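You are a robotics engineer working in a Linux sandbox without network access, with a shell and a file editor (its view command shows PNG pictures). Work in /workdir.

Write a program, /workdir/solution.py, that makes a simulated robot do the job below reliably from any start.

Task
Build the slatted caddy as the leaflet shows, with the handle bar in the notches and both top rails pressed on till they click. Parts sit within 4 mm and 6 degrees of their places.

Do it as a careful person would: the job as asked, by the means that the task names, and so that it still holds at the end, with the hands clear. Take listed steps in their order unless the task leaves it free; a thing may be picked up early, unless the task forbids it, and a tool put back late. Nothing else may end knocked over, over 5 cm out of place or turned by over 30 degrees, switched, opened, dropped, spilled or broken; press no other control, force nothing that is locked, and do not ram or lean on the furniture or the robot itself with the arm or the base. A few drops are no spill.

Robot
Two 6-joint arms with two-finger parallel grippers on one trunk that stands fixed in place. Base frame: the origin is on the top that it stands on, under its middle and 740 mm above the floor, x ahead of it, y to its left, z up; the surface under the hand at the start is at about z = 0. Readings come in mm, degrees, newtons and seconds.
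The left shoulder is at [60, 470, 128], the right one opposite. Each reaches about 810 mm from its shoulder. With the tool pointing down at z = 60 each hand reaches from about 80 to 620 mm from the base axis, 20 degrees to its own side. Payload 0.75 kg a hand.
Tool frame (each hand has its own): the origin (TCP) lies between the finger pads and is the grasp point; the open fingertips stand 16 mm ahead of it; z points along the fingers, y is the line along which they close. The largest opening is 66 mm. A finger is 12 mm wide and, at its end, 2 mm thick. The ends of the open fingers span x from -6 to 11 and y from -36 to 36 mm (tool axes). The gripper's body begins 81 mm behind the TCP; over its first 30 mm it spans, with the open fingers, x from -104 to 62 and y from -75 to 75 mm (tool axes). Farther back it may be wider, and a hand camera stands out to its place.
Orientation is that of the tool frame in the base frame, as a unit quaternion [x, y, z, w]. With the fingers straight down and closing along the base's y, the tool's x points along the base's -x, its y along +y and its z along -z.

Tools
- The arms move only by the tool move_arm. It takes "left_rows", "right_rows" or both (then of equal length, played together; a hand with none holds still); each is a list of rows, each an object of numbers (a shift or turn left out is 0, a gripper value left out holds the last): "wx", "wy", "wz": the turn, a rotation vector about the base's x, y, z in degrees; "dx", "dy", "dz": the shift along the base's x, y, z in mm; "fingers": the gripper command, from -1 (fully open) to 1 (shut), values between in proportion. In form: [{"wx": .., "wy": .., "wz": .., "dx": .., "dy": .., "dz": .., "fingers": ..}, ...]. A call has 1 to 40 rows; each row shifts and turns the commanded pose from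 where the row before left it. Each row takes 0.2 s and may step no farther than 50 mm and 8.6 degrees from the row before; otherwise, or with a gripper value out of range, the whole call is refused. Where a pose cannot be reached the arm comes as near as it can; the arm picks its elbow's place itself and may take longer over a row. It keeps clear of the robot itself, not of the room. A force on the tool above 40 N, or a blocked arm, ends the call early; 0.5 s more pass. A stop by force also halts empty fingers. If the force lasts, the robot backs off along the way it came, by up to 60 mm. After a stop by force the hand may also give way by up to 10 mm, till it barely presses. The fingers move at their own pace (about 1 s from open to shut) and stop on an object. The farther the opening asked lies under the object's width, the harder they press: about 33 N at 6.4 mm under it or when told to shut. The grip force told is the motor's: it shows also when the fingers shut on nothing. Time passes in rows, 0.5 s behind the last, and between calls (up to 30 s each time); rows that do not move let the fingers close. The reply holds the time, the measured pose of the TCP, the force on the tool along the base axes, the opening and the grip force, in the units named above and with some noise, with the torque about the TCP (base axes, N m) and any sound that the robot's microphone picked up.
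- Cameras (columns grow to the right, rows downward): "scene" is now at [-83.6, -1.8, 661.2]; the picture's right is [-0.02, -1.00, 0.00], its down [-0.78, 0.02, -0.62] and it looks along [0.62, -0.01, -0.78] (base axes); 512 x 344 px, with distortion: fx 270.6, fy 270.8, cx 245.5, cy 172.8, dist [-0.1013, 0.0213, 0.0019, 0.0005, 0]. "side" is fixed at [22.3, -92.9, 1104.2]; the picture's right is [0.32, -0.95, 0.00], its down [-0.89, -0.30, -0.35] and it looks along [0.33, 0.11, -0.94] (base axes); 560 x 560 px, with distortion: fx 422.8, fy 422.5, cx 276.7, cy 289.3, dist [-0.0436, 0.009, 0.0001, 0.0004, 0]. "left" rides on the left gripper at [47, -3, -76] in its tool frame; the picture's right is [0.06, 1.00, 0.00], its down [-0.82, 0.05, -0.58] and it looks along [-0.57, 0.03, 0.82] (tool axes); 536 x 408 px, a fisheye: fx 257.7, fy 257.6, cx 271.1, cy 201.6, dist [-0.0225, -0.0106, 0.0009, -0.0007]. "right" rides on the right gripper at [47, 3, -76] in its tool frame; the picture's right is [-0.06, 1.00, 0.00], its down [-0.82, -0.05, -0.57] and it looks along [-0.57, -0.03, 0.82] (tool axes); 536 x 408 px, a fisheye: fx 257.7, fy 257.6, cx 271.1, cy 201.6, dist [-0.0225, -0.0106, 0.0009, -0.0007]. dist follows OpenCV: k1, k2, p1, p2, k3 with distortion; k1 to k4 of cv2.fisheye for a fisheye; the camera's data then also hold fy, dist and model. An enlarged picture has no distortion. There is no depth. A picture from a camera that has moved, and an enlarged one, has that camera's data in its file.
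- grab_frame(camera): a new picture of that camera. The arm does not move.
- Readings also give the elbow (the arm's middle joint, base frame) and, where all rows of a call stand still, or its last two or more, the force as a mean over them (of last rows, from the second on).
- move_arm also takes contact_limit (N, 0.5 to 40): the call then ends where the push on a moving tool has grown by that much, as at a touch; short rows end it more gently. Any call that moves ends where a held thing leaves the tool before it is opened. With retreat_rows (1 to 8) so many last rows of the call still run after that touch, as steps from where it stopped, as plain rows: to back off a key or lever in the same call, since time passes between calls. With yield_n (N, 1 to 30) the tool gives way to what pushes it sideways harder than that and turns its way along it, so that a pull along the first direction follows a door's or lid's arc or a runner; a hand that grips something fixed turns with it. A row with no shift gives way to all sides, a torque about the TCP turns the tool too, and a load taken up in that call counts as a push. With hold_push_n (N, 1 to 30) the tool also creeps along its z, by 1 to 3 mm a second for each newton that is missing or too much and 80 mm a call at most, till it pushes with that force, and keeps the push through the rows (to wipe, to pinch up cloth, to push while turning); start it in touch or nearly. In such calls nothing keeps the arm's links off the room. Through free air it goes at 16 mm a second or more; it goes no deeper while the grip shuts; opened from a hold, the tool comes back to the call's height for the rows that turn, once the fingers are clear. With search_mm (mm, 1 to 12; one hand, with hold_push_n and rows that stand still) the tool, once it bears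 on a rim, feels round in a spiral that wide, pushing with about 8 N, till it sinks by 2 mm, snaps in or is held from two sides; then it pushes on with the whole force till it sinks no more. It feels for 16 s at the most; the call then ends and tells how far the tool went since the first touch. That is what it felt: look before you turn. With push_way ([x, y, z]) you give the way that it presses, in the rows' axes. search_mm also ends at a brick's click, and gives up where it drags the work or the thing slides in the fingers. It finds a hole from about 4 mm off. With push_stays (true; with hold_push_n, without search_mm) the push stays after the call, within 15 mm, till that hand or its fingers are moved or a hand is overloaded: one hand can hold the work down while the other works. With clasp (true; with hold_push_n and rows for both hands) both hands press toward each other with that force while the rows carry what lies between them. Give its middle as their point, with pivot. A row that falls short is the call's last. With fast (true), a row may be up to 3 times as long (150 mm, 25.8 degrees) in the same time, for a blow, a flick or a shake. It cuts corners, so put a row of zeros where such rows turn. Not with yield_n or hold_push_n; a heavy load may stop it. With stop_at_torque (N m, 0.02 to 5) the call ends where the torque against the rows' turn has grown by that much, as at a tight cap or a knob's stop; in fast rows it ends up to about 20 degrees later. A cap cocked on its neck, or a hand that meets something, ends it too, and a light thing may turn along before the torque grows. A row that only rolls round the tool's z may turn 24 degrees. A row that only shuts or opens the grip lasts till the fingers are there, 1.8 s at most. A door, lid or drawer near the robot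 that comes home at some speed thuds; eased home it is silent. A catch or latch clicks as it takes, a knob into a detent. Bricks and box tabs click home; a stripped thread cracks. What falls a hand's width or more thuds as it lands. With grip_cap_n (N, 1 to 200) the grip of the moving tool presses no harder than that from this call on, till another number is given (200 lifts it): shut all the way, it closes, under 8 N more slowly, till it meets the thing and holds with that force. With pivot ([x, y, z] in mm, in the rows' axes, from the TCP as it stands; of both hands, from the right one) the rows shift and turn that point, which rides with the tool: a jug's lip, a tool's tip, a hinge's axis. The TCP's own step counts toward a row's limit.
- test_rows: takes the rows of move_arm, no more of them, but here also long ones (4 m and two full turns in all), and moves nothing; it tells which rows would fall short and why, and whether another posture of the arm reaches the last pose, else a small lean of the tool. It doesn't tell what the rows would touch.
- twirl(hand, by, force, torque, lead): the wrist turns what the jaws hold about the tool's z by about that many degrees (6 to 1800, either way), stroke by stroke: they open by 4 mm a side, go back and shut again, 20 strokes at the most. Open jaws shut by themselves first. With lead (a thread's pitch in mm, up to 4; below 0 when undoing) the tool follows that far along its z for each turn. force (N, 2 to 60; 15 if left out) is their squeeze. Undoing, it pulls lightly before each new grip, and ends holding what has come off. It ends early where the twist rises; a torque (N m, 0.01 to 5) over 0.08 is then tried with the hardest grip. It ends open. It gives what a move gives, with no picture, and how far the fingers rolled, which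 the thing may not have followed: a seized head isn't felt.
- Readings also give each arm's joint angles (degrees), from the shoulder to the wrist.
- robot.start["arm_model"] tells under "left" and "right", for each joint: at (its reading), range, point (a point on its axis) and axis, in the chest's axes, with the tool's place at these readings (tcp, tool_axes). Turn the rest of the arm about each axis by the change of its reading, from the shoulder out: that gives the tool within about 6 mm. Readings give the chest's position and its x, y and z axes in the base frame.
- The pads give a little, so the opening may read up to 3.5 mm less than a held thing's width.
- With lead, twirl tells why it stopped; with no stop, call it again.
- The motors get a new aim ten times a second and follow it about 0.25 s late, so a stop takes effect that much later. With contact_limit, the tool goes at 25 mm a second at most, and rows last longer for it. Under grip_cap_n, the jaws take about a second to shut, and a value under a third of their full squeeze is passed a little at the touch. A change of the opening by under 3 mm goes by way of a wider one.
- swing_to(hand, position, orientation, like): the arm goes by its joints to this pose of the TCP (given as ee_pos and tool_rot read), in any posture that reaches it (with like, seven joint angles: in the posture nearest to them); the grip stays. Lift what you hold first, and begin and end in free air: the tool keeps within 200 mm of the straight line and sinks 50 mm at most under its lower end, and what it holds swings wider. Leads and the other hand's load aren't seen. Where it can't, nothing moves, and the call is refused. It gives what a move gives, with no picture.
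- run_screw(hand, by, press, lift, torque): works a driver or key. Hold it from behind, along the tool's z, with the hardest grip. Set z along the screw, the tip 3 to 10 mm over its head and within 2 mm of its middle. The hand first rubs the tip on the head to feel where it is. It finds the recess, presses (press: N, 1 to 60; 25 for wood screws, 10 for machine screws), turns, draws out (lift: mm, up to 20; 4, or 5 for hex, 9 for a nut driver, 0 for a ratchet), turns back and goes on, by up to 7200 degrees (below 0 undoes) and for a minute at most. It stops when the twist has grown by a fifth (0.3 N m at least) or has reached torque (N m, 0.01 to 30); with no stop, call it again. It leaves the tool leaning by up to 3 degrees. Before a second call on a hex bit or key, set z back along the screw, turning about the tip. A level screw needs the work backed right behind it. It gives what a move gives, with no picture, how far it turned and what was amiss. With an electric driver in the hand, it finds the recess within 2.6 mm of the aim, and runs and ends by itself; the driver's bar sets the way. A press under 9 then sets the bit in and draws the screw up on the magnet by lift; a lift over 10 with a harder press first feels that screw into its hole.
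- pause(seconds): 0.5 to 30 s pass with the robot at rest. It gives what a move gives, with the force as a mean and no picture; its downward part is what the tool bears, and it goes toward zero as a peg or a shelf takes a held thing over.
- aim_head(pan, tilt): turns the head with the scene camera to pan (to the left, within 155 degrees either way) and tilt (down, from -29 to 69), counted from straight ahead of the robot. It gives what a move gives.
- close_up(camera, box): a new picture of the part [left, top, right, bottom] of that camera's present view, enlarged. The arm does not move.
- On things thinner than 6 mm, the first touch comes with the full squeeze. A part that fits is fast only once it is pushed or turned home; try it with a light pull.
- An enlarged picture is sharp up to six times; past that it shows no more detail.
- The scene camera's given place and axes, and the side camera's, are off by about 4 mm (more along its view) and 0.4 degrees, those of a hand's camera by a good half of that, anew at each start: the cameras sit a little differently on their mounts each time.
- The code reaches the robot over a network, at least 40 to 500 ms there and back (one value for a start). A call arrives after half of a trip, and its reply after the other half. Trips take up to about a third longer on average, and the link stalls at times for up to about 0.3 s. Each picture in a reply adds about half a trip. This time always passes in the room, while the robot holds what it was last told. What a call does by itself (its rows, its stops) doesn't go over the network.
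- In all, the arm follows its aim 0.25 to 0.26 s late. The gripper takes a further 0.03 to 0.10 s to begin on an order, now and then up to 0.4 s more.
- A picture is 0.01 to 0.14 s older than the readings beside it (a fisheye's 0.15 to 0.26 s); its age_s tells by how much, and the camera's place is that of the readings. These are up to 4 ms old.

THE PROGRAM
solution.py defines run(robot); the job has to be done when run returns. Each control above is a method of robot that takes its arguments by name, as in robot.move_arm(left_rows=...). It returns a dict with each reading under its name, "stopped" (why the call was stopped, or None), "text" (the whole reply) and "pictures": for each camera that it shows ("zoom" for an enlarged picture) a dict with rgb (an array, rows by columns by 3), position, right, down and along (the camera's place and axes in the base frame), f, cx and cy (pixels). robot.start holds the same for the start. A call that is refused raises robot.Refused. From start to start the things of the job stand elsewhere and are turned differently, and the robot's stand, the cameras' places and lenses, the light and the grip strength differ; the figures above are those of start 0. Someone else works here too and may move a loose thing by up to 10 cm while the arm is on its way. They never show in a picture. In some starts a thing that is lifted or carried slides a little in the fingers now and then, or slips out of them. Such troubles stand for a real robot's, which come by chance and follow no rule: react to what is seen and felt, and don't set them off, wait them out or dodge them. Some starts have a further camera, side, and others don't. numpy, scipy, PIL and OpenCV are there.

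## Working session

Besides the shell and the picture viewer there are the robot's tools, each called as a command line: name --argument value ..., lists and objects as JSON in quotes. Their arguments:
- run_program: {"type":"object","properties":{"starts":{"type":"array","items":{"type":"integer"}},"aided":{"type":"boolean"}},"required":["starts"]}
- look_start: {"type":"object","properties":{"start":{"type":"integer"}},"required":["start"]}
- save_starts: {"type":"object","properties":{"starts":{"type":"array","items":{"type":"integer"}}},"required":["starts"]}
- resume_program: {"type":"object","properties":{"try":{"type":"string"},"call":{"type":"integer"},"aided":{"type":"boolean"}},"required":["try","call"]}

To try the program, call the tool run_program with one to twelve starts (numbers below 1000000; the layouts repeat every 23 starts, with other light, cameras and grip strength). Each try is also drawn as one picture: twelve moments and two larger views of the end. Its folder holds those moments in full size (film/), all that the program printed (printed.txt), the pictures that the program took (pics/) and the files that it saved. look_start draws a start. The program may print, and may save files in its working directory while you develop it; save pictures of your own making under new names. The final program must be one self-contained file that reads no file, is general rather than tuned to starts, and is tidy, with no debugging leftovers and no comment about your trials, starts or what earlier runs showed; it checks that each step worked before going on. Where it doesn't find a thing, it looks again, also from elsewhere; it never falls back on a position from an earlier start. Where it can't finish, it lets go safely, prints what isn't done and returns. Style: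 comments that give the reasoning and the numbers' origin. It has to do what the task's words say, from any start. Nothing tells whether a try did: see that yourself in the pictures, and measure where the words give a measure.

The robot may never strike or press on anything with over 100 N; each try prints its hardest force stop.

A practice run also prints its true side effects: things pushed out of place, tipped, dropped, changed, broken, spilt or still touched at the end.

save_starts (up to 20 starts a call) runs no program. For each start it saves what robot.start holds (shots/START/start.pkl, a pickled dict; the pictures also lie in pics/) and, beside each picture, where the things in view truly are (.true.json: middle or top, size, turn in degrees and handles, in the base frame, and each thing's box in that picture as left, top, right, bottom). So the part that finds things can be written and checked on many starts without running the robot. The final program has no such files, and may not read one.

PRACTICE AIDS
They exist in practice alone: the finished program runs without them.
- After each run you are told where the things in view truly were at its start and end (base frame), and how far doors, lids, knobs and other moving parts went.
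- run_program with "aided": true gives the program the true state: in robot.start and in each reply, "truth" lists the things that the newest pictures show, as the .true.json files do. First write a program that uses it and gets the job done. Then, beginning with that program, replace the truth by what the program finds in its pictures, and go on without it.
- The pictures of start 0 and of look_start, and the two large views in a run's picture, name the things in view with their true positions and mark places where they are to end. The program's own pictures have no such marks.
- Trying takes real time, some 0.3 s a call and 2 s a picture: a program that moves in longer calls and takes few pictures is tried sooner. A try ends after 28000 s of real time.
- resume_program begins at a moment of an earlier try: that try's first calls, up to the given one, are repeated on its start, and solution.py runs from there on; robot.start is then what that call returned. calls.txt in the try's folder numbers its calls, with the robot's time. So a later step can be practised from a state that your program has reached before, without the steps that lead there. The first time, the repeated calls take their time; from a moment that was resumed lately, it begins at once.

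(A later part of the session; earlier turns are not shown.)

```bash
cd /workdir && cat dev/p4_job.py
```

```text
# --------------------------------------------------------------------------------- planning

class Seat:
    """A part's place on the base. mouth is how far above it the part first meets the caddy."""

    def __init__(self, step, kind, x, y, foot, first_touch):
        self.step, self.kind, self.mouth, self.part = step, kind, first_touch - foot, None
        self.place = pose((x, y, foot + SHAPES[kind].size[2] / 2), 90 * Z if x else 0 * Z)


def leaflet_seats():
    """The leaflet's steps 2 to 7; step 1 is the base itself."""
    upper, notch = PLATE_TOP + SLAT_HEIGHT, POST_TOP - NOTCH_DEPTH
    rows = [(2, "long slat", 0, POST_Y, PLATE_TOP, POST_TOP),
            (3, "end slat", POST_X, 0, PLATE_TOP, POST_TOP),
            (4, "long slat", 0, POST_Y, upper, POST_TOP),
            (5, "notched slat", POST_X, 0, upper, POST_TOP),
            (6, "handle bar", 0, 0, notch, POST_TOP),
            (7, "top rail", PEG_X, 0, POST_TOP, PEG_TOP)]
    return [Seat(step, kind, s * x, s * y, foot, touch) for step, kind, x, y, foot, touch in rows
            for s in ((-1, 1) if x or y else (1,))]


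# Where along each part to grip it, best first. Off its middle, the hand's camera (47 mm to
# the tool's +x) looks straight down on the nearer end.
GRIP_SPOTS = {"long slat": (35, 20, 48, 5), "end slat": (0, 8, -8), "notched slat": (22, -22),
              "handle bar": (50, 30, 70, 0), "top rail": (20, 0, 38)}
FINGERTIP = 16.0
APPROACH = 35.0  # height over the mouth from which the hand first looks
UNREACHABLE = 100.0


def symmetries(kind):
    """Turns after which a part is the same."""
    turns = [pose(), about(Z, 180)]
    return turns if kind == "notched slat" else turns + [about(X, 180), about(Y, 180)]


def grips(kind):
    """Cost and tool pose, in the part's frame, of the grips with which it can be put in.
    A tilt along the part lengthens the reach."""
    top = SHAPES[kind].size[2] / 2
    for (rank, spot), tilt in product(enumerate(GRIP_SPOTS[kind]), (0, -12, 12, -24, 24)):
        tip = FINGERTIP * sin(90 - tilt) + 8 * abs(sin(tilt))
        height = max(top - 10, tip + 3 - top)  # the fingertips end 3 mm short of the underside
        yield 0.5 * rank + (tilt / 12) ** 2, pose((spot, 0, height)) @ about(X, 180) @ about(Y, tilt)


def strain(wrist):
    """Cost of a wrist place, from the shoulder. The arm is 606 long when straight, and grows
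    shaky on the way there; close to its own foot the hand gets in the arm's way."""
    far, near = norm(wrist) - 545, 260 - norm(wrist[..., :2])
    return np.where(far > 47, UNREACHABLE, (far.clip(0) / 25) ** 2 + (near.clip(0) / 50) ** 2)


def effort(arm, tool, lift):
    """Cost of reaching a tool pose and the pose that much above it."""
    tools = np.array([tool, raised(tool, lift)])
    if tool[2, 2] > -0.5 or joint_room(arm.joints(tools)).min() < 7:
        return UNREACHABLE
    return strain(arm.wrist(tools)).max()


def open_for(width):
    """An opening that leaves room for an error of 6 mm."""
    return min(width + 12, 66)


# --------------------------------------------------------------------------------- building

HAND_VIEW = [110, 0, 430, 260]  # the part of a hand's picture that holds the work
HEAD_VIEWS = [(0, 58), (-30, 62), (30, 62)]  # the first one takes in the whole table
# Spreads in mm and degrees: x, y, z and the turns about them.
GUESSED = [7, 7, 0.3, 0.1, 0.1, 3]  # a thing on the table, as the search gives it
NUDGED = [0.7, 0.7, 0, 0, 0, 0.3]  # what the base may have shifted between two looks
IN_SLOT = [1.5, 0.5, 0.2, 1.5, 0.1, 0.3]
IN_HAND = [2.5, 0.4, 2.5, 0.4, 2.5, 0.4]  # the pads fix y and the turns about x and z
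SLID = [1.0, 0.1, 1.0, 0.1, 1.2, 0.1]
SEATED = [0.7, 0.7, 0.3, 0.3, 0.3, 0.3]
SURE = 0.8  # true matches bear out nine tenths of the rims or more, false ones two thirds


class Builder:

    def __init__(self, robot):
        self.robot, self.world = robot, World()
        self.arms = [Arm(robot, self.world, side) for side in ("left", "right")]
        self.head = Thing(self.world, "camera")
        self.lens = {key: robot.start["pictures"]["scene"][key] for key in ("f", "cx", "cy", "dist")}
        self.frame = np.array(robot.start["pictures"]["scene"]["rgb"].shape[1::-1])
        self.head.put(None, pose(), [4, 4, 4, 0.4, 0.4, 0.4])
        self.head_view = None
        self.seats = leaflet_seats()
        self.leaflet, self.base = self.world.add("leaflet"), self.world.add("base")
        self.holders, self.parts = [], []
        for kind, slats in [("long holder", 4 * ["long slat"]),
                            ("end holder", 2 * ["notched slat"] + 2 * ["end slat"])]:
            self.holders.append(self.world.add(kind))
            for slat, y in zip(slats, SLOTS):
                self.parts.append(self.world.add(slat))
                self.parts[-1].put(self.holders[-1], pose((0, y, HOLDER_FLOOR + SLAT_HEIGHT / 2)), IN_SLOT)
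        self.parts += [self.world.add(kind) for kind in ("top rail", "top rail", "handle bar")]
        self.calibrated = []

    # ---- looking

    def turn_head(self, view):
        if view != self.head_view:
            self.robot.aim_head(pan=view[0], tilt=view[1])
            self.head_view = view
            self.world.loosen(self.head.errors, [1, 1, 1, 0.1, 0.1, 0.1])

    def scene_picture(self, things=()):
        """From the head: a close-up of the things, or the whole view."""
        low, high = np.zeros(2), self.frame - 1.0
        if things:
            corners = np.vstack([moved(one.at(), grid(*one.shape.hull.T)) for one in things])
            seen = moved(inv(self.head.at()), corners)
            flat = seen[:, :2] / seen[:, 2:]
            flat *= 1 + self.lens["dist"][0] * norm(flat)[:, None] ** 2
            pixels = flat * self.lens["f"] + (self.lens["cx"], self.lens["cy"])
            middle = np.clip((pixels.min(0) + pixels.max(0)) / 2, 20, high - 20)
            half = np.maximum(np.ptp(pixels, axis=0) / 2 + 10, self.frame / 12)
            low, high = np.maximum(middle - half, low), np.minimum(middle + half, high)
        data = self.robot.close_up(camera="scene", box=[*low.tolist(), *high.tolist()])["pictures"]["zoom"]
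        self.head.nominal = camera_pose(data)
        return Picture(data, self.head)

    def hand_picture(self, arm, view=HAND_VIEW):
        data = self.robot.close_up(camera=arm.side, box=view)["pictures"]["zoom"]
        arm.note(camera_pose(data) @ inv(arm.camera.nominal))  # the arm creeps after a move
        return Picture(data, arm.camera)

    def find(self, thing, picture):
        """Looks for a lost thing all over a picture, and tries the best guesses up close."""
        if thing is self.leaflet:
            thing.put(None, next(self.world.guess_leaflet(picture), None), np.zeros(6))
            return thing.known
        thing.put(None, pose(), GUESSED)
        group = self.world.group(thing)
        if not group:
            thing.nominal = None
            return False
        points = np.vstack([moved(one.at(), np.r_[one.shape.points - 2.5 * sum(one.shape.faces),
                                                  fill(one.shape.boxes[:1], 20, 4)]) for one in group])
        points = points[::len(points) // 150 + 1]
        thing.nominal = None
        rest = pose(-thing.shape.hull[0, 2] * Z)
        for _, guess in zip(range(5), self.world.guess_wood(picture, points, rest)):
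            # Only the end holder's contents tell its two ways round apart.
            guesses = [guess, guess @ about(Z, 180)][:1 + (thing.kind == "end holder")]
            thing.put(None, guess, GUESSED)
            if self.world.fit(picture, group, least=2) > 0.6:
                close = self.scene_picture(group) if picture.camera is self.head else picture
                supports = []
                for one in guesses:
                    thing.put(None, one, GUESSED)
                    supports.append(self.world.fit(close, group, least=2))
                thing.put(None, guesses[np.argmax(supports)], GUESSED)
                if self.world.fit(close, group, SURE) >= SURE:
                    return True
            thing.nominal = None
        return False

    def lost(self):
        """What is needed but not placed, big things first: they explain most of a picture."""
        full = [one for one in self.holders if any(part.parent is one for part in self.parts)]
        return [one for one in (self.leaflet, self.base, *full, *self.parts)
                if one.parent is None and not one.known]

    def survey(self):
        """With the hands out of the way: checks that all is where it was, and finds the rest."""
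        self.turn_head(HEAD_VIEWS[0])
        for thing in self.world.on(None):
            group = self.world.group(thing)
            if group:
                self.world.loosen(thing.errors, [3, 3, 0, 0, 0, 1.5])
                if self.world.fit(self.scene_picture(group), group, SURE) < SURE:
                    thing.nominal = None
        for view in HEAD_VIEWS:
            if self.lost():
                self.turn_head(view)
                picture = self.scene_picture()
                for thing in self.lost():
                    self.find(thing, picture)
        self.turn_head(HEAD_VIEWS[0])
        self.scene_picture()
        debug("survey", [(t.kind, t.at()[:3, 3].round().tolist(), round(heading(t.at()))) for t in self.world.on(None)], "lost", [t.kind for t in self.lost()])  #D

    def calibrate(self, arm):
        """An arm's first look goes to the base, which can't be mistaken for anything else;
        the arm's error may at first be half of the slats' spacing."""
        if arm in self.calibrated:
            return
        towards = self.base.at()[:2, 3] - arm.shoulder[:2]
        for reach, height in (min(norm(towards) - 40, 440), 260), (min(norm(towards), 490), 200):
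            place = np.r_[arm.shoulder[:2] + reach * unit(towards), height]
            arm.travel(arm.joints(pose(place, np.degrees(np.arctan2(*towards[::-1])) * Z) @ DOWN))
            if self.world.fit(self.hand_picture(arm), self.world.group(self.base), SURE) >= SURE:
                self.calibrated.append(arm)
                return
        raise Trouble(f"the {arm.side} hand does not see the base")

    def see(self, arm, thing):
        """A look with the hand's camera at a thing that is to be gripped."""
        root = thing.parent or thing
        self.world.loosen(root.errors, NUDGED)
        if self.world.fit(self.hand_picture(arm), self.world.group(root), SURE) < SURE:
            raise Trouble(f"the {thing.kind} is not where it was")

    def watch(self, arm, both=True):
        """Measures the held part against the caddy. The hand's camera tells best how it lies
        sideways, the head's how high it is and how it tilts."""
        part, caddy = arm.load, self.world.group(self.base)
        self.world.loosen(part.errors, SLID)
        self.world.loosen(self.base.errors, NUDGED)
        picture = self.hand_picture(arm)
        if self.world.fit(picture, caddy, 0.7) < 0.7:
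            raise Trouble("the base is not where it was")
        self.world.fit(picture, [part])
        if both:
            picture = self.scene_picture([self.base, part])
            self.world.fit(picture, caddy, 0.7)
            self.world.fit(picture, [part])

    # ---- choosing

    def open_seats(self):
        return [seat for seat in self.seats if seat.part is None]

    def spare(self, kind):
        """Parts of a kind that are not built in; in a holder, the nearest to the robot first."""
        used = [seat.part for seat in self.seats]
        parts = [one for one in self.parts if one.kind == kind and one.known and one not in used]
        return sorted(parts, key=lambda one: one.at()[0, 3])

    def is_clear(self, arm, tool, opening, skip=(), room=1.5):
        """Whether the hand can come straight down to this pose."""
        path = arm.joints(np.array([raised(tool, height) for height in (60, 30, 12, 0)]))
        if arm.clearance(path, opening, [*skip, *self.arms]).min() < room:
            return False
        # Near its own foot or the trunk, the robot has limits of its own.
        risky = norm(arm.wrist(tool)[:2]) < 300 or norm(tool[:2, 3]) < 190
        return not (risky and arm.refuses(np.r_[[PARK], path]))

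    def ways_in(self, arm, kind, grip):
        """Cost, seat and the part's pose on the base, for each way to put in a part so gripped."""
        seats = self.open_seats()
        for seat, turn in product(seats, symmetries(kind)):
            tool = self.base.at() @ seat.place @ turn @ grip
            if seat.step == seats[0].step and tool[2, 2] < -0.8:
                yield effort(arm, tool, seat.mouth + APPROACH), seat, seat.place @ turn

    def plan(self, part):
        """The easiest way for one hand to take a part and put it in: arm, grip, seat, place."""
        ways, opening = [], open_for(part.shape.size[1])
        held = part.parent in self.arms
        for arm in [part.parent] if held else self.arms:
            options = [(0, inv(part.local()))] if held else [
                (cost + effort(arm, part.at() @ turn @ grip, 55), turn @ grip)
                for (cost, grip), turn in product(grips(part.kind), symmetries(part.kind))]
            ways += [(cost + more, arm, grip, seat, place) for cost, grip in options
                     if cost < UNREACHABLE for more, seat, place in self.ways_in(arm, part.kind, grip)
                     if more < UNREACHABLE]
        for _, arm, grip, seat, place in sorted(ways, key=lambda way: way[0]):
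            if held or (self.is_clear(arm, part.at() @ grip, opening, [part])
                        and self.is_clear(arm, self.base.at() @ place @ grip, opening, [part], 0)):
                return arm, grip, seat, place
        return None

    def awkwardness(self, frames):
        """For each pose of the base, the cost of reaching all seats that are still open."""
        total, taken = 0, []
        for seat in self.open_seats():
            part = next((one for one in self.spare(seat.kind) if one not in taken), None)
            if part is None:
                continue
            taken.append(part)
            best = np.full(len(frames), UNREACHABLE)
            for arm, (cost, grip) in product(self.arms, grips(seat.kind)):
                cost += min(effort(arm, part.at() @ turn @ grip, 55) for turn in symmetries(seat.kind))
                if cost < UNREACHABLE:
                    tools = raised(seat.place @ symmetries(seat.kind)[:2] @ grip, seat.mouth + APPROACH)
                    wrists = moved(frames, arm.wrist(tools) + arm.shoulder) - arm.shoulder
                    best = np.minimum(best, cost + strain(wrists).min(1))
            total = total + np.minimum(best, 15)
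        return total

    def base_room(self, frames):
        """The room round the base's plate in each of these poses."""
        plate = self.base.shape.boxes[0]
        rim = fill([box(plate[:, 0], plate[:, 1], (10, 10))], 12)
        rim = rim[(np.abs(rim) == plate[1]).any(1)]
        points, room = moved(frames, rim), np.full(frames.shape[:-2], 50.0)
        for owner, frame, shape in self.world.bodies():
            if owner not in (*self.arms, *self.world.group(self.base)):
                room = np.minimum(room, distance(moved(inv(frame), points), shape.hull[None]).min(-1))
        return room

    def better_place(self):
        """A step (see change) that slides the base to where the hands reach it better, or None."""
        now = self.base.at()
        shifts = grid(np.arange(-180, 61, 12), np.arange(-144, 145, 12), np.arange(-90, 91, 7.5))
        steps = np.insert(shifts, [2, 2, 2], 0, axis=1)
        frames = changed(now, steps)
        # Nearer than 165 mm, the hands would brush the trunk.
        cost = self.awkwardness(frames) + UNREACHABLE * (frames[:, 0, 3] < 165)
        cost += norm(shifts[:, :2]) / 50 + np.abs(shifts[:, 2]) / 20
        order = np.argsort(cost)
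        order = order[cost[order] < self.awkwardness(now[None])[0] - 5]  # worth the trouble
        shares = np.linspace(0.1, 1, 10)[:, None]
        wanted = np.minimum(self.base_room(now) - 1 + 10 * shares[:, 0], 12)
        for first in range(0, len(order), 200):
            some = steps[order[first:first + 200]]
            some = some[self.base_room(changed(now, some)) >= wanted[-1]]
            for step in some:
                if (self.base_room(changed(now, shares * step)) >= wanted).all():
                    return step
        return None

    # ---- handling

    def park(self, arm):
        if np.abs(arm.q - PARK).max() > 5:
            arm.travel(PARK)
            arm.swing(PARK)

    def take_turn(self, arm):
        """Only one arm works at a time."""
        for other in self.arms:
            if other is not arm:
                self.park(other)
        self.calibrate(arm)

    def close_on(self, arm, thing, grip, width):
        """Comes down on a thing, looking twice on the way, and shuts the fingers on it."""
        arm.fingers(open_for(width))
        # The last look is from where the fingertips are just over the thing.
        corners = moved(thing.at(), grid(*thing.shape.hull.T))
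        over = corners[:, 2].max() - (thing.at() @ grip)[2, 3] + FINGERTIP + 8
        arm.travel(arm.joints(raised(thing.at() @ grip, over + 35)))
        self.see(arm, thing)
        arm.go(raised(thing.at() @ grip, over))
        self.see(arm, thing)
        arm.settle(raised(thing.at() @ grip, over), within=1.0)
        arm.go(raised(thing.at() @ grip, 1), pace=5, contact_limit=10)
        arm.settle(thing.at() @ grip, within=1.2)
        debug("grip miss", change(grip, inv(thing.at()) @ arm.at()), arm.force)  #D
        arm.fingers(0)
        debug("opening", arm.opening, arm.force)  #D
        if not width - 4.5 < arm.opening < width + 2:  # the pads give by up to 3.5 mm
            raise Trouble(f"the fingers missed the {thing.kind}")

    def pick(self, arm, part, grip):
        self.close_on(arm, part, grip, abs(grip[:3, 1]) @ part.shape.size)
        # The pads centre the part and square it up; its place along them stays.
        off = change(inv(grip), inv(arm.at()) @ part.at())
        held = changed(inv(grip), off * (1, 0, 1, 0, 1, 0))
        part.put(arm, held, IN_HAND)
        arm.follow(arm.line(raised(arm.at(), 20), 4) , pressing=True)
        arm.go(raised(arm.at(), 45))
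        support = self.world.fit(self.hand_picture(arm), [part])
        debug("in hand", change(inv(grip), part.local()), arm.opening)  #D
        if support < 0.6:
            raise Trouble(f"the {part.kind} is not in the hand")

    def withdraw(self, arm, height=60):
        arm.follow(arm.line(raised(arm.at(), 15), 5), pressing=True)
        arm.go(raised(arm.at(), height - 15))

    def slide_base(self, step):
        """Drags the base by a post. It twists in the grip, so the head watches how it follows."""
        start, shares = self.base.at(), np.linspace(0, 1, 9)
        frames, ways = changed(start, shares[:, None] * step), []
        for arm, (sx, sy), yaw in product(self.arms, CORNERS, range(0, 360, 90)):
            grip = pose((sx * POST_X, sy * POST_Y, 75), yaw * Z) @ DOWN
            costs = np.array([effort(arm, frame @ grip, 70) for frame in frames])
            count = np.argmax(np.r_[costs, UNREACHABLE] >= UNREACHABLE)
            if count > 2:
                ways.append((costs[:count].mean() - 3 * count, arm, grip, count - 1))
        for _, arm, grip, last in sorted(ways, key=lambda way: way[0]):
            if all(self.is_clear(arm, frames[k] @ grip, open_for(POST), self.world.group(self.base) if k else [self.base])
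                   for k in (0, last // 2, last)):
                break
        else:
            raise Trouble("no hand can take hold of the base")
        debug("slide", step, arm.side, grip[:3, 3], last)  #D
        self.take_turn(arm)
        self.close_on(arm, self.base, grip, POST)
        for _ in range(8):
            left = change(self.base.at() @ grip, frames[last] @ grip)
            size = max(norm(left[:2]) / 70, abs(left[5]) / 25)
            debug("left", left, arm.force, arm.reply[arm.side + "_ft_torque"])  #D
            if size < 0.1:
                break
            ahead = changed(self.base.at(), change(self.base.at(), frames[last]) * (1, 1, 0, 0, 0, 1) / max(size, 1))
            before = arm.at()
            aim = changed(arm.tool(arm.goal), change(arm.tool(arm.q), before))
            stopped = arm.follow(arm.line(ahead @ inv(self.base.at()) @ aim, 8), pressing=True)
            guess = arm.at() @ inv(before) @ self.base.at()
            self.base.put(None, on_table(*guess[:2, 3], heading(guess)), [10, 10, 0.5, 0.2, 0.2, 5])
            caddy = self.world.group(self.base)
            if self.world.fit(self.scene_picture(caddy), caddy, SURE) < SURE or stopped:
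                break
        arm.fingers(66)
        self.withdraw(arm, 100)
        self.world.loosen(self.base.errors, [3, 3, 0, 0, 0, 1.5])
        self.see(arm, self.base)

    def insert(self, arm, seat, place):
        part = arm.load

        def tool(height):
            return self.base.at() @ raised(place, height) @ inv(part.local())

        def offset():
            """Of the part from its seat: along, across and up, and roll, pitch and yaw."""
            return change(pose(), inv(self.base.at() @ seat.place) @ part.at() @ inv(place) @ seat.place)

        def foot():
            return (part.local() @ inv(place) @ raised(place, -part.shape.size[2] / 2))[:3, 3]

        arm.travel(arm.joints(tool(seat.mouth + APPROACH)))
        self.watch(arm)
        debug("above", offset(), "mouth", seat.mouth)  #D
        half = part.shape.size[0] / 2
        for attempt in range(5):
            arm.go(tool(seat.mouth + 5), pace=6)
            for again in range(3):
                arm.settle(tool(seat.mouth + 4), foot(), 0.35)
                self.watch(arm, both=not again)
                off = offset()
                debug("hover", off, change(part.nominal, part.local()), arm.force)  #D
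                across = abs(off[1] + part.shape.size[2] / 2 * sin(off[3])) + abs(half * sin(off[5]))
                if across < 0.7 and abs(off[0] - part.shape.size[2] / 2 * sin(off[4])) < 0.8 and abs(off[4]) < 1:
                    break
            depth = min(9, seat.mouth)
            arm.follow(arm.line(raised(arm.at(), seat.mouth - depth - off[2]), 1.5), pressing=True)
            debug("pushed", offset(), arm.force)  #D
            self.watch(arm)
            off = offset()
            debug("entered?", off, change(part.nominal, part.local()))  #D
            if off[2] + abs(half * sin(off[4])) < seat.mouth - 3.5:
                break
            arm.follow(arm.line(raised(arm.at(), 8), 3), pressing=True)
        else:
            raise Trouble(f"the {part.kind} does not go in")
        stopped = arm.follow(arm.line(tool(-2), 4), pressing=True, contact_limit=12)
        debug("down", offset(), arm.force, stopped)  #D
        off = offset()
        arm.fingers(open_for(part.shape.size[1]))
        part.put(self.base, raised(place, max(off[2], 0) / 2), [1, 1, 2 + abs(off[2]), 1, 1, 0.5])
        seat.part = part
        self.withdraw(arm, max(60, 150 - arm.at()[2, 3]))
        caddy = [one for one in self.world.group(self.base) if one is not part]
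        for picture in self.hand_picture(arm), self.scene_picture([self.base]):
            self.world.fit(picture, caddy)
            self.world.fit(picture, [part])
        debug("SEATED", part.kind, offset())  #D

    def press(self, seat):
        pass

    def advance(self):
        """Builds in one more part."""
        kind = self.open_seats()[0].kind
        parts = self.spare(kind)
        if not self.base.known or not parts:
            raise Trouble(f"can't see the {kind if self.base.known else 'base'}")
        for _ in range(3):
            step = self.better_place() if len(self.open_seats()) == len(self.seats) else None
            if step is None:
                break
            self.slide_base(step)
        for part in parts:
            way = self.plan(part)
            if way:
                break
        else:
            raise Trouble(f"no hand can take the {kind} to its place")
        arm, grip, seat, place = way
        debug("PLAN", kind, arm.side, grip[:3, 3], grip[:3, 2], seat.place[:3, 3], arm.joints(self.base.at() @ place @ grip))  #D
        self.take_turn(arm)
        if part.parent is not arm:
            self.pick(arm, part, grip)
        self.insert(arm, seat, place)

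    def begin(self):
        for arm in self.arms:
            arm.swing(PARK)
        self.survey()

    def build(self):
        while self.open_seats():
            checkpoint(self)  #D
            self.advance()
        for arm in self.arms:
            self.park(arm)


def run(robot):
    builder = Builder(robot)
    builder.begin()
    builder.build()
```

```bash
cd /workdir && cat dev/wrap.py dev/load.py dev/fit.py dev/build.py; cat /tmp/plan.py; ls runs/013_start13 | head -30
```

```text
# ======================= development harness =======================
import pickle, os, io, time, traceback
np.set_printoptions(precision=1, suppress=True, linewidth=250)
_S = dict(calls=0, fits=0, t=0, log=None, pic=None)
def debug(*a):
    print(f"[{_S['calls']} {_S['t']:.0f}s]", *a, file=_S['log'], flush=True)
class _Pick(pickle.Pickler):
    def persistent_id(self, o):
        if isinstance(o, Shape): return 'shape:' + next(k for k, v in SHAPES.items() if v is o)
        if isinstance(o, _Robot): return 'robot'
        if isinstance(o, Picture): return None
    def reducer_override(self, o):
        if isinstance(o, type) and o.__name__ in ('Builder', 'World', 'Arm', 'Thing', 'Seat'): return (eval, (f'__import__("builtins")._ns["{o.__name__}"]',))
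        return NotImplemented
def _load(f, robot=None, ns=None):
    import builtins; builtins._ns = ns or globals()
    class U(pickle.Unpickler):
        def persistent_load(self, k): return robot if k == 'robot' else builtins._ns['SHAPES'][k[6:]]
    return U(open(f, 'rb')).load()
def checkpoint(b):
    _Pick(open(f"ck{_S['calls']}.pkl", 'wb')).dump(b); debug('checkpoint')
class _Robot:
    def __init__(s, r): s._r = r; s.start = r.start; s.Refused = r.Refused
    def __getattr__(s, name):
        def call(**k):
            _S['calls'] += 1; o = getattr(s._r, name)(**k); _S['t'] = o.get('time', _S['t'])
            extra = [l for l in o['text'].split('\n') if not l.startswith(('left_', 'right_', 'time', 'chest', 'head pan', 'left joints', 'right joints'))]
            if extra and name not in ('close_up', 'test_rows'): debug('TEXT', name, extra)
            if name == 'test_rows' and 'every row' not in o['text']: debug('test', o['text'][:150])
            if 'truth' in o: _S['truth'] = o.pop('truth')
            return o
        return call
_pinit = Picture.__init__
def _init(s, data, camera):
    _pinit(s, data, camera); s.meta = {k: v for k, v in data.items() if k != 'rgb'}; s.meta['call'] = _S['calls']
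Picture.__init__ = _init
_fit = World.fit
def _logfit(w, picture, things, *a, **k):
    _S['fits'] += 1; n = _S['fits']
    for arm in w.arms: arm.reply = {k: v for k, v in arm.reply.items() if k != 'pictures'}
    _Pick(open(f"fits/{n}.pkl", 'wb')).dump((w, picture.meta, picture.camera, things))
    b = inv(picture.camera.at()) @ things[0].at(); s = _fit(w, picture, things, *a, **k); c = change(b, inv(picture.camera.at()) @ things[0].at())
    debug(f"   fit{n} {picture.camera.parent.side if picture.camera.parent else 'scene'} {things[0].kind}x{len(things)} {s:.2f} d={norm(c[:3]):.1f}/{norm(c[3:]):.1f}"); return s
World.fit = _logfit
_run = run
def run(robot):
    os.makedirs('fits', exist_ok=True); _S['log'] = open('dbg.txt', 'w'); r = _Robot(robot); t0 = time.time()
    try:
        if RESUME:
            _S['calls'] = int(RESUME.split('ck')[-1][:-4]); _load(RESUME, r).build()
        else: _run(r)
    except Exception:
        debug(traceback.format_exc()); print(traceback.format_exc()[-400:])
    print('real %.0fs cpu %.0fs' % (time.time() - t0, time.process_time()))
import glob, json, pickle, sys, os, time
for _f in sorted(glob.glob('/workdir/dev/p[0-9]_*.py')): exec(compile(open(_f).read(),_f,'exec'))
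np.set_printoptions(precision=2,suppress=True,linewidth=200)
def undist(p):
    K=np.array([[p['f'],0,p['cx']],[0,p['fy'],p['cy']],[0,0,1]]); f=p['f']*.92; K2=np.array([[f,0,p['cx']],[0,f,p['cy']],[0,0,1]])
    q=dict(p); q['rgb']=cv2.undistort(p['rgb'],K,np.array(p['dist']),None,K2); q['f']=f; return q
def campose(p):
    u,_,v=np.linalg.svd(np.array([p['right'],p['down'],p['along']]).T); m=pose(p['position']); m[:3,:3]=u@v; return m
def truth(n):
    T={}
    for f in sorted(glob.glob(f'/workdir/shots/{n}/pics/*.true.json')):
        for t in json.load(open(f))['things']: T[(t['name'],*t['centre'])]=t
    return list(T.values())
def overlay(W,P,things,rgb,sc=1.5):
    E=Edges(W,P,things,W.state,np.zeros((len(W.state),1)),0); im=cv2.resize(rgb[...,::-1].copy(),None,fx=sc,fy=sc,interpolation=cv2.INTER_CUBIC)
    if len(E.pixels):
        m=E.pull(np.zeros(len(E.pixels)),.5)[0]
        for u,f,r,k in zip(E.pixels,E.free,E.rim,m):
            c=(0,0,255) if k<.2 and r else (0,255,0) if f else (255,255,0) if r else (255,0,255)
            u=((u+.5)*sc).astype(int); im[u[1]-1:u[1]+1,u[0]-1:u[0]+1]=c
    return im
def mont(ims,cols,out='/tmp/o.png'):
    H=max(i.shape[0] for i in ims); Wd=max(i.shape[1] for i in ims)
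    ims=[cv2.copyMakeBorder(i,0,H-i.shape[0],0,Wd-i.shape[1],cv2.BORDER_CONSTANT) for i in ims]
    while len(ims)%cols: ims.append(np.zeros_like(ims[0]))
    cv2.imwrite(out,np.vstack([np.hstack(ims[r*cols:(r+1)*cols]) for r in range(len(ims)//cols)]))
def debug(*a): print(*a)
def checkpoint(b): pass
def _load(f,robot=None):
    import builtins; builtins._ns=globals()
    class U(pickle.Unpickler):
        def persistent_load(self,k): return robot if k=='robot' else SHAPES[k[6:]]
    return U(open(f,'rb')).load()
def rundir(r): return r if os.path.isdir(r) else sorted(glob.glob(f'/workdir/runs/{r}*'))[0]
def loadfit(r,n):
    d=rundir(r); W,meta,cam,things=_load(f'{d}/fits/{n}.pkl'); meta['rgb']=cv2.imread(f"{d}/pics/{meta['call']:03d}_zoom.png")[...,::-1].copy()
    return W,Picture(meta,cam),things,meta['rgb']
# usage: fit.py run scale cols n n n ...  -> /tmp/o.png with refitted overlays (n:b = before fitting)
exec(open('/workdir/dev/load.py').read())
ims=[]
for a in sys.argv[4:]:
    r,n=a.split('/') if '/' in a else (sys.argv[1],a)
    W,P,things,rgb=loadfit(r,n.rstrip('b')); b=things[0].local()
    s=0 if n.endswith('b') else W.fit(P,things,0); print(n,things[0].kind,'%.2f'%s,change(b,things[0].local()))
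    im=overlay(W,P,things,rgb,float(sys.argv[2])); cv2.putText(im,a,(4,16),0,.6,(0,255,255),1); ims.append(im)
mont(ims,int(sys.argv[3]))
import glob, sys
src=''.join(open(f).read() for f in sorted(glob.glob('/workdir/dev/p[0-9]_*.py')))
if sys.argv[1:]==['final']: src=''.join(l for l in src.splitlines(True) if not l.rstrip().endswith('#D'))
else: src+=open('/workdir/dev/wrap.py').read()+'RESUME=%r\n'%('/workdir/runs/'+sys.argv[1] if sys.argv[1:] else None)
compile(src,'s','exec'); open('/workdir/solution.py','w').write(src)
exec(open('/workdir/dev/load.py').read())
class R:
    def test_rows(s,**k): return {'text':'ok'}
def world(n):
    r=R(); r.start=pickle.load(open(f'/workdir/shots/{n}/start.pkl','rb')); b=Builder(r); T=truth(n); rails=[p for p in b.parts if p.kind=='top rail']
    for a in b.arms: a.q=a.goal=PARK.copy()
    for t in T:
        M=on_table(*t['centre'][:2],t['yaw']); z=np.zeros(6)
        if t['name']=='caddy base': b.base.put(None,M,z)
        if t['name']=='leaflet': b.leaflet.put(None,M@about(Z,90)@pose((-96,0,0),27*Y),z)
        if t['name']=='slat holder': b.holders[int(t['size'][0]<100)].put(None,M,z)
        if t['name']=='handle bar': b.parts[-1].put(None,raised(M,8.5),z)
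        if t['name']=='top rail': rails.pop().put(None,raised(M,7.5)@about(Z,90),z)
    return b
if __name__=='__main__':
  for n in map(int,sys.argv[1:]):
    b=world(n); t0=time.time(); s=f'{n} {b.base.at()[:2,3]} {heading(b.base.at()):.0f} awk {b.awkwardness(b.base.at()[None])[0]:.0f}'
    for k in range(3):
        st=b.better_place()
        if st is None: break
        b.base.put(None,changed(b.base.at(),st),np.zeros(6)); s+=f' >{st[[0,1,5]]} {b.awkwardness(b.base.at()[None])[0]:.0f}'
    s+=' %.0fs |'%(time.time()-t0)
    while b.open_seats():
        seat=b.open_seats()[0]; parts=b.spare(seat.kind); w=None
        for p in parts:
            w=b.plan(p)
            if w: break
        if w: arm,grip,seat,place=w; s+=f' {arm.side[0]}{abs(grip[0,3]):.0f}/{abs(np.degrees(np.arcsin(grip[0,2]))):.0f}'
        else: place=seat.place; s+=' XX'
        if parts: p.put(b.base,place,np.zeros(6))
        seat.part=p
    print(s,'%.0fs'%(time.time()-t0),flush=True)
calls.txt
ck108.pkl
ck11.pkl
ck146.pkl
ck59.pkl
dbg.txt
film
film.png
fits
pics
printed.txt
solution.py
```

```bash
cd /workdir && wc runs/013_start13/dbg.txt && cut -c1-220 runs/013_start13/dbg.txt | head -220
```

```text
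 154 1539 8890 runs/013_start13/dbg.txt
[4 6s]    fit1 scene basex1 0.98 d=0.0/0.0
[5 6s]    fit2 scene basex1 1.00 d=0.0/0.0
[5 6s]    fit3 scene basex1 1.00 d=5.7/0.6
[5 6s]    fit4 scene long slatx4 1.00 d=0.0/0.0
[6 6s]    fit5 scene long slatx4 1.00 d=0.0/0.0
[6 6s]    fit6 scene long slatx4 1.00 d=5.4/0.3
[6 6s]    fit7 scene notched slatx4 0.90 d=0.0/0.0
[7 6s]    fit8 scene notched slatx4 0.86 d=0.0/0.0
[7 6s]    fit9 scene notched slatx4 1.00 d=0.0/0.0
[7 6s]    fit10 scene notched slatx4 1.00 d=6.5/2.1
[7 6s]    fit11 scene top railx1 1.00 d=0.0/0.0
[8 6s]    fit12 scene top railx1 1.00 d=0.0/0.0
[8 6s]    fit13 scene top railx1 1.00 d=4.3/0.9
[8 6s]    fit14 scene top railx1 1.00 d=0.0/0.0
[9 6s]    fit15 scene top railx1 1.00 d=0.0/0.0
[9 6s]    fit16 scene top railx1 1.00 d=9.2/2.0
[9 6s]    fit17 scene handle barx1 1.00 d=0.0/0.0
[10 6s]    fit18 scene handle barx1 0.99 d=0.0/0.0
[10 6s]    fit19 scene handle barx1 0.99 d=8.8/0.9
[11 6s] survey [('leaflet', [440.0, 12.0, 0.0], -6), ('base', [218.0, 5.0, 1.0], 132), ('long holder', [232.0, 283.0, -0.0], 66), ('end holder', [236.0, -222.0, -0.0], -88), ('top rail', [456.0, -317.0, 7.0], 97), ('top 
[11 6s] checkpoint
[12 6s] PLAN long slat left [-35.    0.   12.5] [ 0.  0. -1.] [  0.  -62.   37.5] [65.6 22.  94.3 -0.  63.6 17.3]
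[14 23s]    fit20 left basex1 0.98 d=17.0/6.1
[17 34s]    fit21 left long slatx4 1.00 d=8.4/0.4
[19 36s]    fit22 left long slatx4 1.00 d=0.6/0.2
[21 40s] grip miss [ 0.4  0.3 -0.8  0.7 -0.3  0.3] [-0.2 -0.4  1. ]
[22 41s] opening 10.6 [ 0.6 -0.8  1.4]
[25 45s]    fit23 left long slatx1 1.00 d=1.3/0.4
[25 45s] in hand [ 0.7  0.1 -1.7  0.1  0.2  0.3] 10.6
[27 53s]    fit24 left basex1 0.99 d=0.6/0.4
[27 53s]    fit25 left long slatx1 0.92 d=1.5/2.3
[28 53s]    fit26 scene basex1 1.00 d=0.6/0.1
[28 53s]    fit27 scene long slatx1 0.98 d=1.4/1.2
[28 53s] above [ -0.2   0.8 115.4  -0.5  -3.9  -0.3] mouth 90.0
[30 56s]    fit28 left basex1 0.98 d=0.6/0.1
[30 56s]    fit29 left long slatx1 0.93 d=0.3/0.2
[31 56s]    fit30 scene basex1 1.00 d=0.5/0.0
[31 56s]    fit31 scene long slatx1 1.00 d=0.3/0.2
[31 56s] hover [ 1.   0.3 94.1 -0.3 -0.2  0.1] [-0.   0.1  2.1 -0.2  3.4  0.2] [ 1.6 -3.3 -0.5]
[36 62s]    fit32 left basex1 0.98 d=0.3/0.0
[36 62s]    fit33 left long slatx1 0.96 d=0.2/0.3
[36 62s] hover [ 2.5  1.2 93.6 -0.2 -0.4 -0. ] [ 0.1  0.1  2.2 -0.2  3.7  0.2] [ 1.6 -2.9 -0.7]
[42 69s]    fit34 left basex1 0.98 d=0.2/0.1
[42 69s]    fit35 left long slatx1 0.95 d=0.3/0.3
[42 69s] hover [-1.3  0.5 95.  -0.   0.4  0.1] [ 0.3  0.1  2.5 -0.2  4.   0.2] [ 1.3 -2.  -0.5]
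[43 73s] pushed [-2.1 -0.4 83.1 -0.   0.5  0.2] [-1.3  1.6  2.5]
[44 73s]    fit36 left basex1 0.94 d=0.3/0.0
[44 73s]    fit37 left long slatx1 0.94 d=0.2/1.0
[45 73s]    fit38 scene basex1 1.00 d=0.5/0.0
[45 73s]    fit39 scene long slatx1 1.00 d=1.0/0.9
[45 73s] entered? [-1.8 -0.2 84.1 -0.2  2.4  0.2] [ 0.1  0.2  1.3 -0.3  2.   0.2]
[49 79s]    fit40 left basex1 0.97 d=0.2/0.0
[49 79s]    fit41 left long slatx1 0.95 d=0.2/0.3
[50 79s]    fit42 scene basex1 0.99 d=0.2/0.0
[50 79s]    fit43 scene long slatx1 0.99 d=0.3/0.4
[50 79s] hover [ 0.5  0.3 92.8 -0.1  0.3 -0.1] [ 0.1  0.2  1.1 -0.3  1.9  0.2] [ 1.6 -3.4 -0.2]
[51 83s] pushed [ 0.6 -1.  81.7  0.1  0.2 -0.1] [ 0.  -0.7  0.4]
[52 83s]    fit44 left basex1 0.95 d=0.2/0.0
[52 83s]    fit45 left long slatx1 0.95 d=0.1/0.0
[53 83s]    fit46 scene basex1 0.99 d=0.3/0.0
[53 83s]    fit47 scene long slatx1 1.00 d=0.1/0.1
[53 83s] entered? [ 0.9 -0.6 81.7  0.1  0.2 -0. ] [ 0.   0.2  1.3 -0.4  1.9  0.2]
[54 89s] down [-1.7 -1.3 -0.6  0.4  0.1  0.1] [-0.6 -0.7  3.8] None
[59 95s]    fit48 left basex1 0.98 d=0.4/0.1
[59 95s]    fit49 left long slatx1 1.00 d=0.7/0.1
[59 95s]    fit50 scene basex1 0.99 d=0.0/0.0
[59 95s]    fit51 scene long slatx1 0.97 d=0.3/0.2
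[59 95s] SEATED long slat [ 0.3 -0.1 -0.5  0.1  0.2 -0. ]
[59 95s] checkpoint
[61 95s] PLAN long slat left [-35.    0.   12.5] [ 0.  0. -1.] [ 0.  62.  37.5] [78.4 31.8 78.   2.1 72.6 35.7]
[64 105s]    fit52 left long slatx3 1.00 d=0.6/0.3
[66 107s]    fit53 left long slatx3 1.00 d=0.3/0.2
[69 113s] grip miss [ 0.3  0.5 -0.9  0.3 -0.1 -0.1] [-0.1 -0.5  1.4]
[70 114s] opening 10.9 [-0.2 -0.1  1.3]
[73 118s]    fit54 left long slatx1 1.00 d=0.7/0.2
[73 118s] in hand [ 0.6  0.1 -1.8  0.  -0.   0.1] 10.9
[75 125s]    fit55 left basex2 0.99 d=0.6/0.3
[75 125s]    fit56 left long slatx1 1.00 d=0.7/1.7
[76 125s]    fit57 scene basex2 0.99 d=0.2/0.0
[76 125s]    fit58 scene long slatx1 1.00 d=1.5/0.9
[76 125s] above [ -0.   -1.  118.8  -0.5  -2.8   0.4] mouth 90.0
[85 138s]    fit59 left basex2 0.98 d=0.7/0.0
[85 138s]    fit60 left long slatx1 1.00 d=1.2/1.6
[86 138s]    fit61 scene basex2 0.99 d=0.3/0.0
[86 138s]    fit62 scene long slatx1 1.00 d=0.6/0.4
[86 138s] hover [-0.9  2.2 97.8  0.2 -0.9  0.2] [ 0.3 -0.2  0.8  0.   3.6 -0.1] [ 0.   1.3 -0.7]
[94 148s]    fit63 left basex2 0.99 d=0.6/0.0
[94 148s]    fit64 left long slatx1 0.50 d=0.0/0.0
[94 148s] hover [ 1.6 -0.6 93.8 -0.5  0.2  0.1] [ 0.3 -0.2  0.8  0.   3.6 -0.1] [ 0.5 -2.2 -0.7]
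[99 154s]    fit65 left basex2 0.98 d=0.4/0.0
[99 154s]    fit66 left long slatx1 0.95 d=0.3/1.0
[99 154s] hover [ 0.6 -0.7 94.6 -0.8  1.7 -0.2] [ 0.1 -0.2  1.1  0.   2.6  0.1] [ 0.7 -1.9 -0.8]
[100 158s] pushed [-0.1 -0.  81.5 -0.9  2.  -0.3] [ 0.3 -0.9  0.6]
[101 158s]    fit67 left basex2 0.98 d=0.2/0.0
[101 158s]    fit68 left long slatx1 0.95 d=0.1/0.4
[102 158s]    fit69 scene basex2 0.98 d=0.5/0.0
[102 158s]    fit70 scene long slatx1 0.97 d=1.1/0.5
[102 158s] entered? [ 0.2  0.1 80.4 -0.9  1.9 -0.3] [ 0.2 -0.1  2.  -0.   2.6  0.1]
[103 164s] down [-1.3  0.  -0.4  0.1  0.2 -0. ] [ 0.  -0.4  0.6] None
[108 170s]    fit71 left basex2 0.98 d=0.1/0.1
[108 170s]    fit72 left long slatx1 1.00 d=0.9/0.1
[108 170s]    fit73 scene basex2 0.99 d=0.1/0.0
[108 170s]    fit74 scene long slatx1 0.93 d=0.3/0.1
[108 170s] SEATED long slat [ 0.   0.4 -1.1 -0.1  0.  -0.1]
[108 170s] checkpoint
[108 170s] PLAN end slat right [ 0.   0.  12.5] [ 0. -0. -1.] [-100.     0.    37.5] [60.1 25.7 88.1 -0.1 66.1 18.7]
[112 186s]    fit75 right basex3 0.99 d=21.3/4.1
[115 192s]    fit76 right notched slatx4 1.00 d=4.8/0.6
[117 195s]    fit77 right notched slatx4 1.00 d=0.5/0.1
[122 203s] grip miss [-0.  -0.6 -0.5 -0.1 -0.3  0.4] [0.2 0.7 1.2]
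[123 204s] opening 10.8 [-0.3 -0.1  1.3]
[126 208s]    fit78 right end slatx1 1.00 d=2.5/0.2
[126 208s] in hand [-1.5 -0.1 -1.1 -0.1 -0.4  0.1] 10.8
[128 213s]    fit79 right basex3 1.00 d=1.8/0.2
[128 213s]    fit80 right end slatx1 0.87 d=0.1/0.3
[129 213s]    fit81 scene basex3 0.99 d=0.4/0.1
[129 213s]    fit82 scene end slatx1 1.00 d=0.6/0.3
[129 213s] above [  1.2  -3.6 124.9   0.1  -0.5  -0.1] mouth 90.0
[136 223s]    fit83 right basex3 1.00 d=0.3/0.0
[136 223s]    fit84 right end slatx1 0.89 d=1.0/0.1
[137 223s]    fit85 scene basex3 0.99 d=0.1/0.0
[137 223s]    fit86 scene end slatx1 1.00 d=0.4/0.2
[137 223s] hover [-0.2 -0.6 93.   0.3  0.7 -0. ] [-0.7 -0.  -0.7  0.1 -0.3 -0. ] [-0.1 -0.5  0.3]
[138 227s] pushed [-0.9 -0.4 82.5  0.3  1.1  0. ] [0.4 0.6 1.2]
[139 227s]    fit87 right basex3 1.00 d=0.3/0.0
[139 227s]    fit88 right end slatx1 1.00 d=0.8/0.7
[140 227s]    fit89 scene basex3 0.99 d=0.2/0.0
[140 227s]    fit90 scene end slatx1 1.00 d=0.2/0.2
[140 227s] entered? [-0.2 -0.3 82.   0.4  0.5 -0. ] [-0.5  0.   0.2  0.2  0.3 -0.1]
[141 233s] down [-0.4 -0.5  0.5 -0.1  0.3  0.1] [0.4 0.2 1. ] None
[146 239s]    fit91 right basex3 1.00 d=0.5/0.1
[146 239s]    fit92 right end slatx1 1.00 d=2.6/0.2
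[146 239s]    fit93 scene basex3 0.99 d=0.1/0.0
[146 239s]    fit94 scene end slatx1 1.00 d=1.5/0.1
[146 239s] SEATED end slat [ 1.3 -0.3 -0.8  0.2 -0.  -0. ]
[146 239s] checkpoint
[147 239s] test right hand would fall short: row 2, 3, 4, 5 (row 2: joint 6 at its end (1 is at the shoulder); short by 205.0 mm and 37.0 degrees; another posture of 
[148 239s] test right hand would fall short: row 2, 3, 4, 5 (row 2: joint 6 at its end (1 is at the shoulder); short by 205.0 mm and 37.0 degrees; another posture of 
[149 239s] test right hand would fall short: row 2, 3, 4, 5 (row 2: joint 6 at its end (1 is at the shoulder); short by 206.0 mm and 36.0 degrees; another posture of 
[150 239s] test right hand would fall short: row 2, 3, 4, 5 (row 2: joint 6 at its end (1 is at the shoulder); short by 206.0 mm and 36.0 degrees; another posture of 
[152 239s] Traceback (most recent call last):
  File "solution.py", line 1352, in run
    else: _run(r)
          ~~~~^^^
  File "solution.py", line 1300, in run
    builder.build()
    ~~~~~~~~~~~~~^^
  File "solution.py", line 1292, in build
    self.advance()
    ~~~~~~~~~~~~^^
  File "solution.py", line 1276, in advance
    raise Trouble(f"no hand can take the {kind} to its place")
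<run_path>.Trouble: no hand can take the end slat to its place
```

View /workdir/runs/013_start13/film.png

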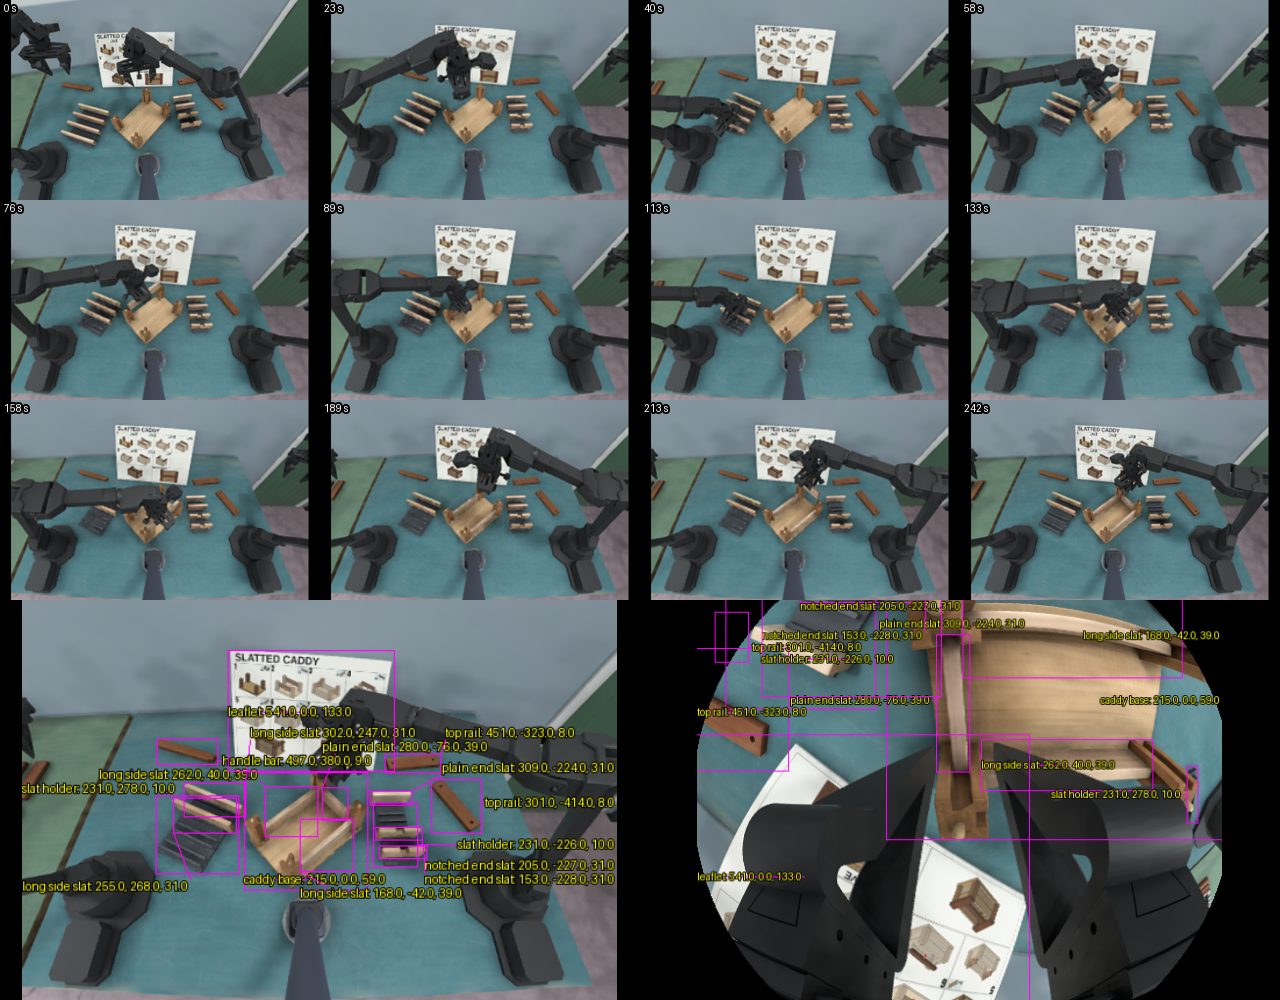

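```bash
cd /workdir && cat runs/013_start13/calls.txt | cut -c1-160 | sed -n 1,60p; ls runs/013_start13/film
```

```text
1 2.0 s swing_to
2 4.7 s swing_to
3 6.0 s aim_head
4 6.2 s close_up
5 7.4 s close_up
6 8.9 s close_up
7 10.2 s close_up
8 11.6 s close_up
9 12.9 s close_up
10 14.2 s close_up
11 14.6 s close_up
12 16.5 s test_rows
13 23.3 s move_arm
14 23.5 s close_up
15 25.5 s move_arm
16 33.5 s move_arm
17 33.7 s close_up
18 35.9 s move_arm
19 36.1 s close_up
20 37.6 s move_arm
21 40.3 s move_arm
22 41.4 s move_arm
23 43.5 s move_arm
24 45.4 s move_arm
25 45.6 s close_up
26 52.6 s move_arm
27 52.8 s close_up
28 53.4 s close_up
29 55.7 s move_arm
30 56.0 s close_up
31 56.4 s close_up
32 58.3 s move_arm
33 59.6 s move_arm
34 60.9 s move_arm
35 62.2 s move_arm
36 62.4 s close_up
37 64.1 s move_arm
38 65.4 s move_arm
39 66.7 s move_arm
40 68.0 s move_arm
41 69.3 s move_arm
42 69.5 s close_up
43 72.9 s move_arm
44 73.1 s close_up
45 73.7 s close_up
46 76.0 s move_arm
47 77.5 s move_arm
48 78.8 s move_arm
49 79.0 s close_up
50 79.6 s close_up
51 82.9 s move_arm
52 83.2 s close_up
53 83.6 s close_up
54 89.4 s move_arm
55 90.5 s move_arm
56 92.4 s move_arm
57 95.1 s move_arm
58 95.3 s close_up
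59 95.6 s close_up
60 96.8 s test_rows
00_0s.png
01_23s.png
02_40s.png
03_58s.png
04_76s.png
05_89s.png
06_113s.png
07_133s.png
08_158s.png
09_189s.png
10_213s.png
11_242s.png
```

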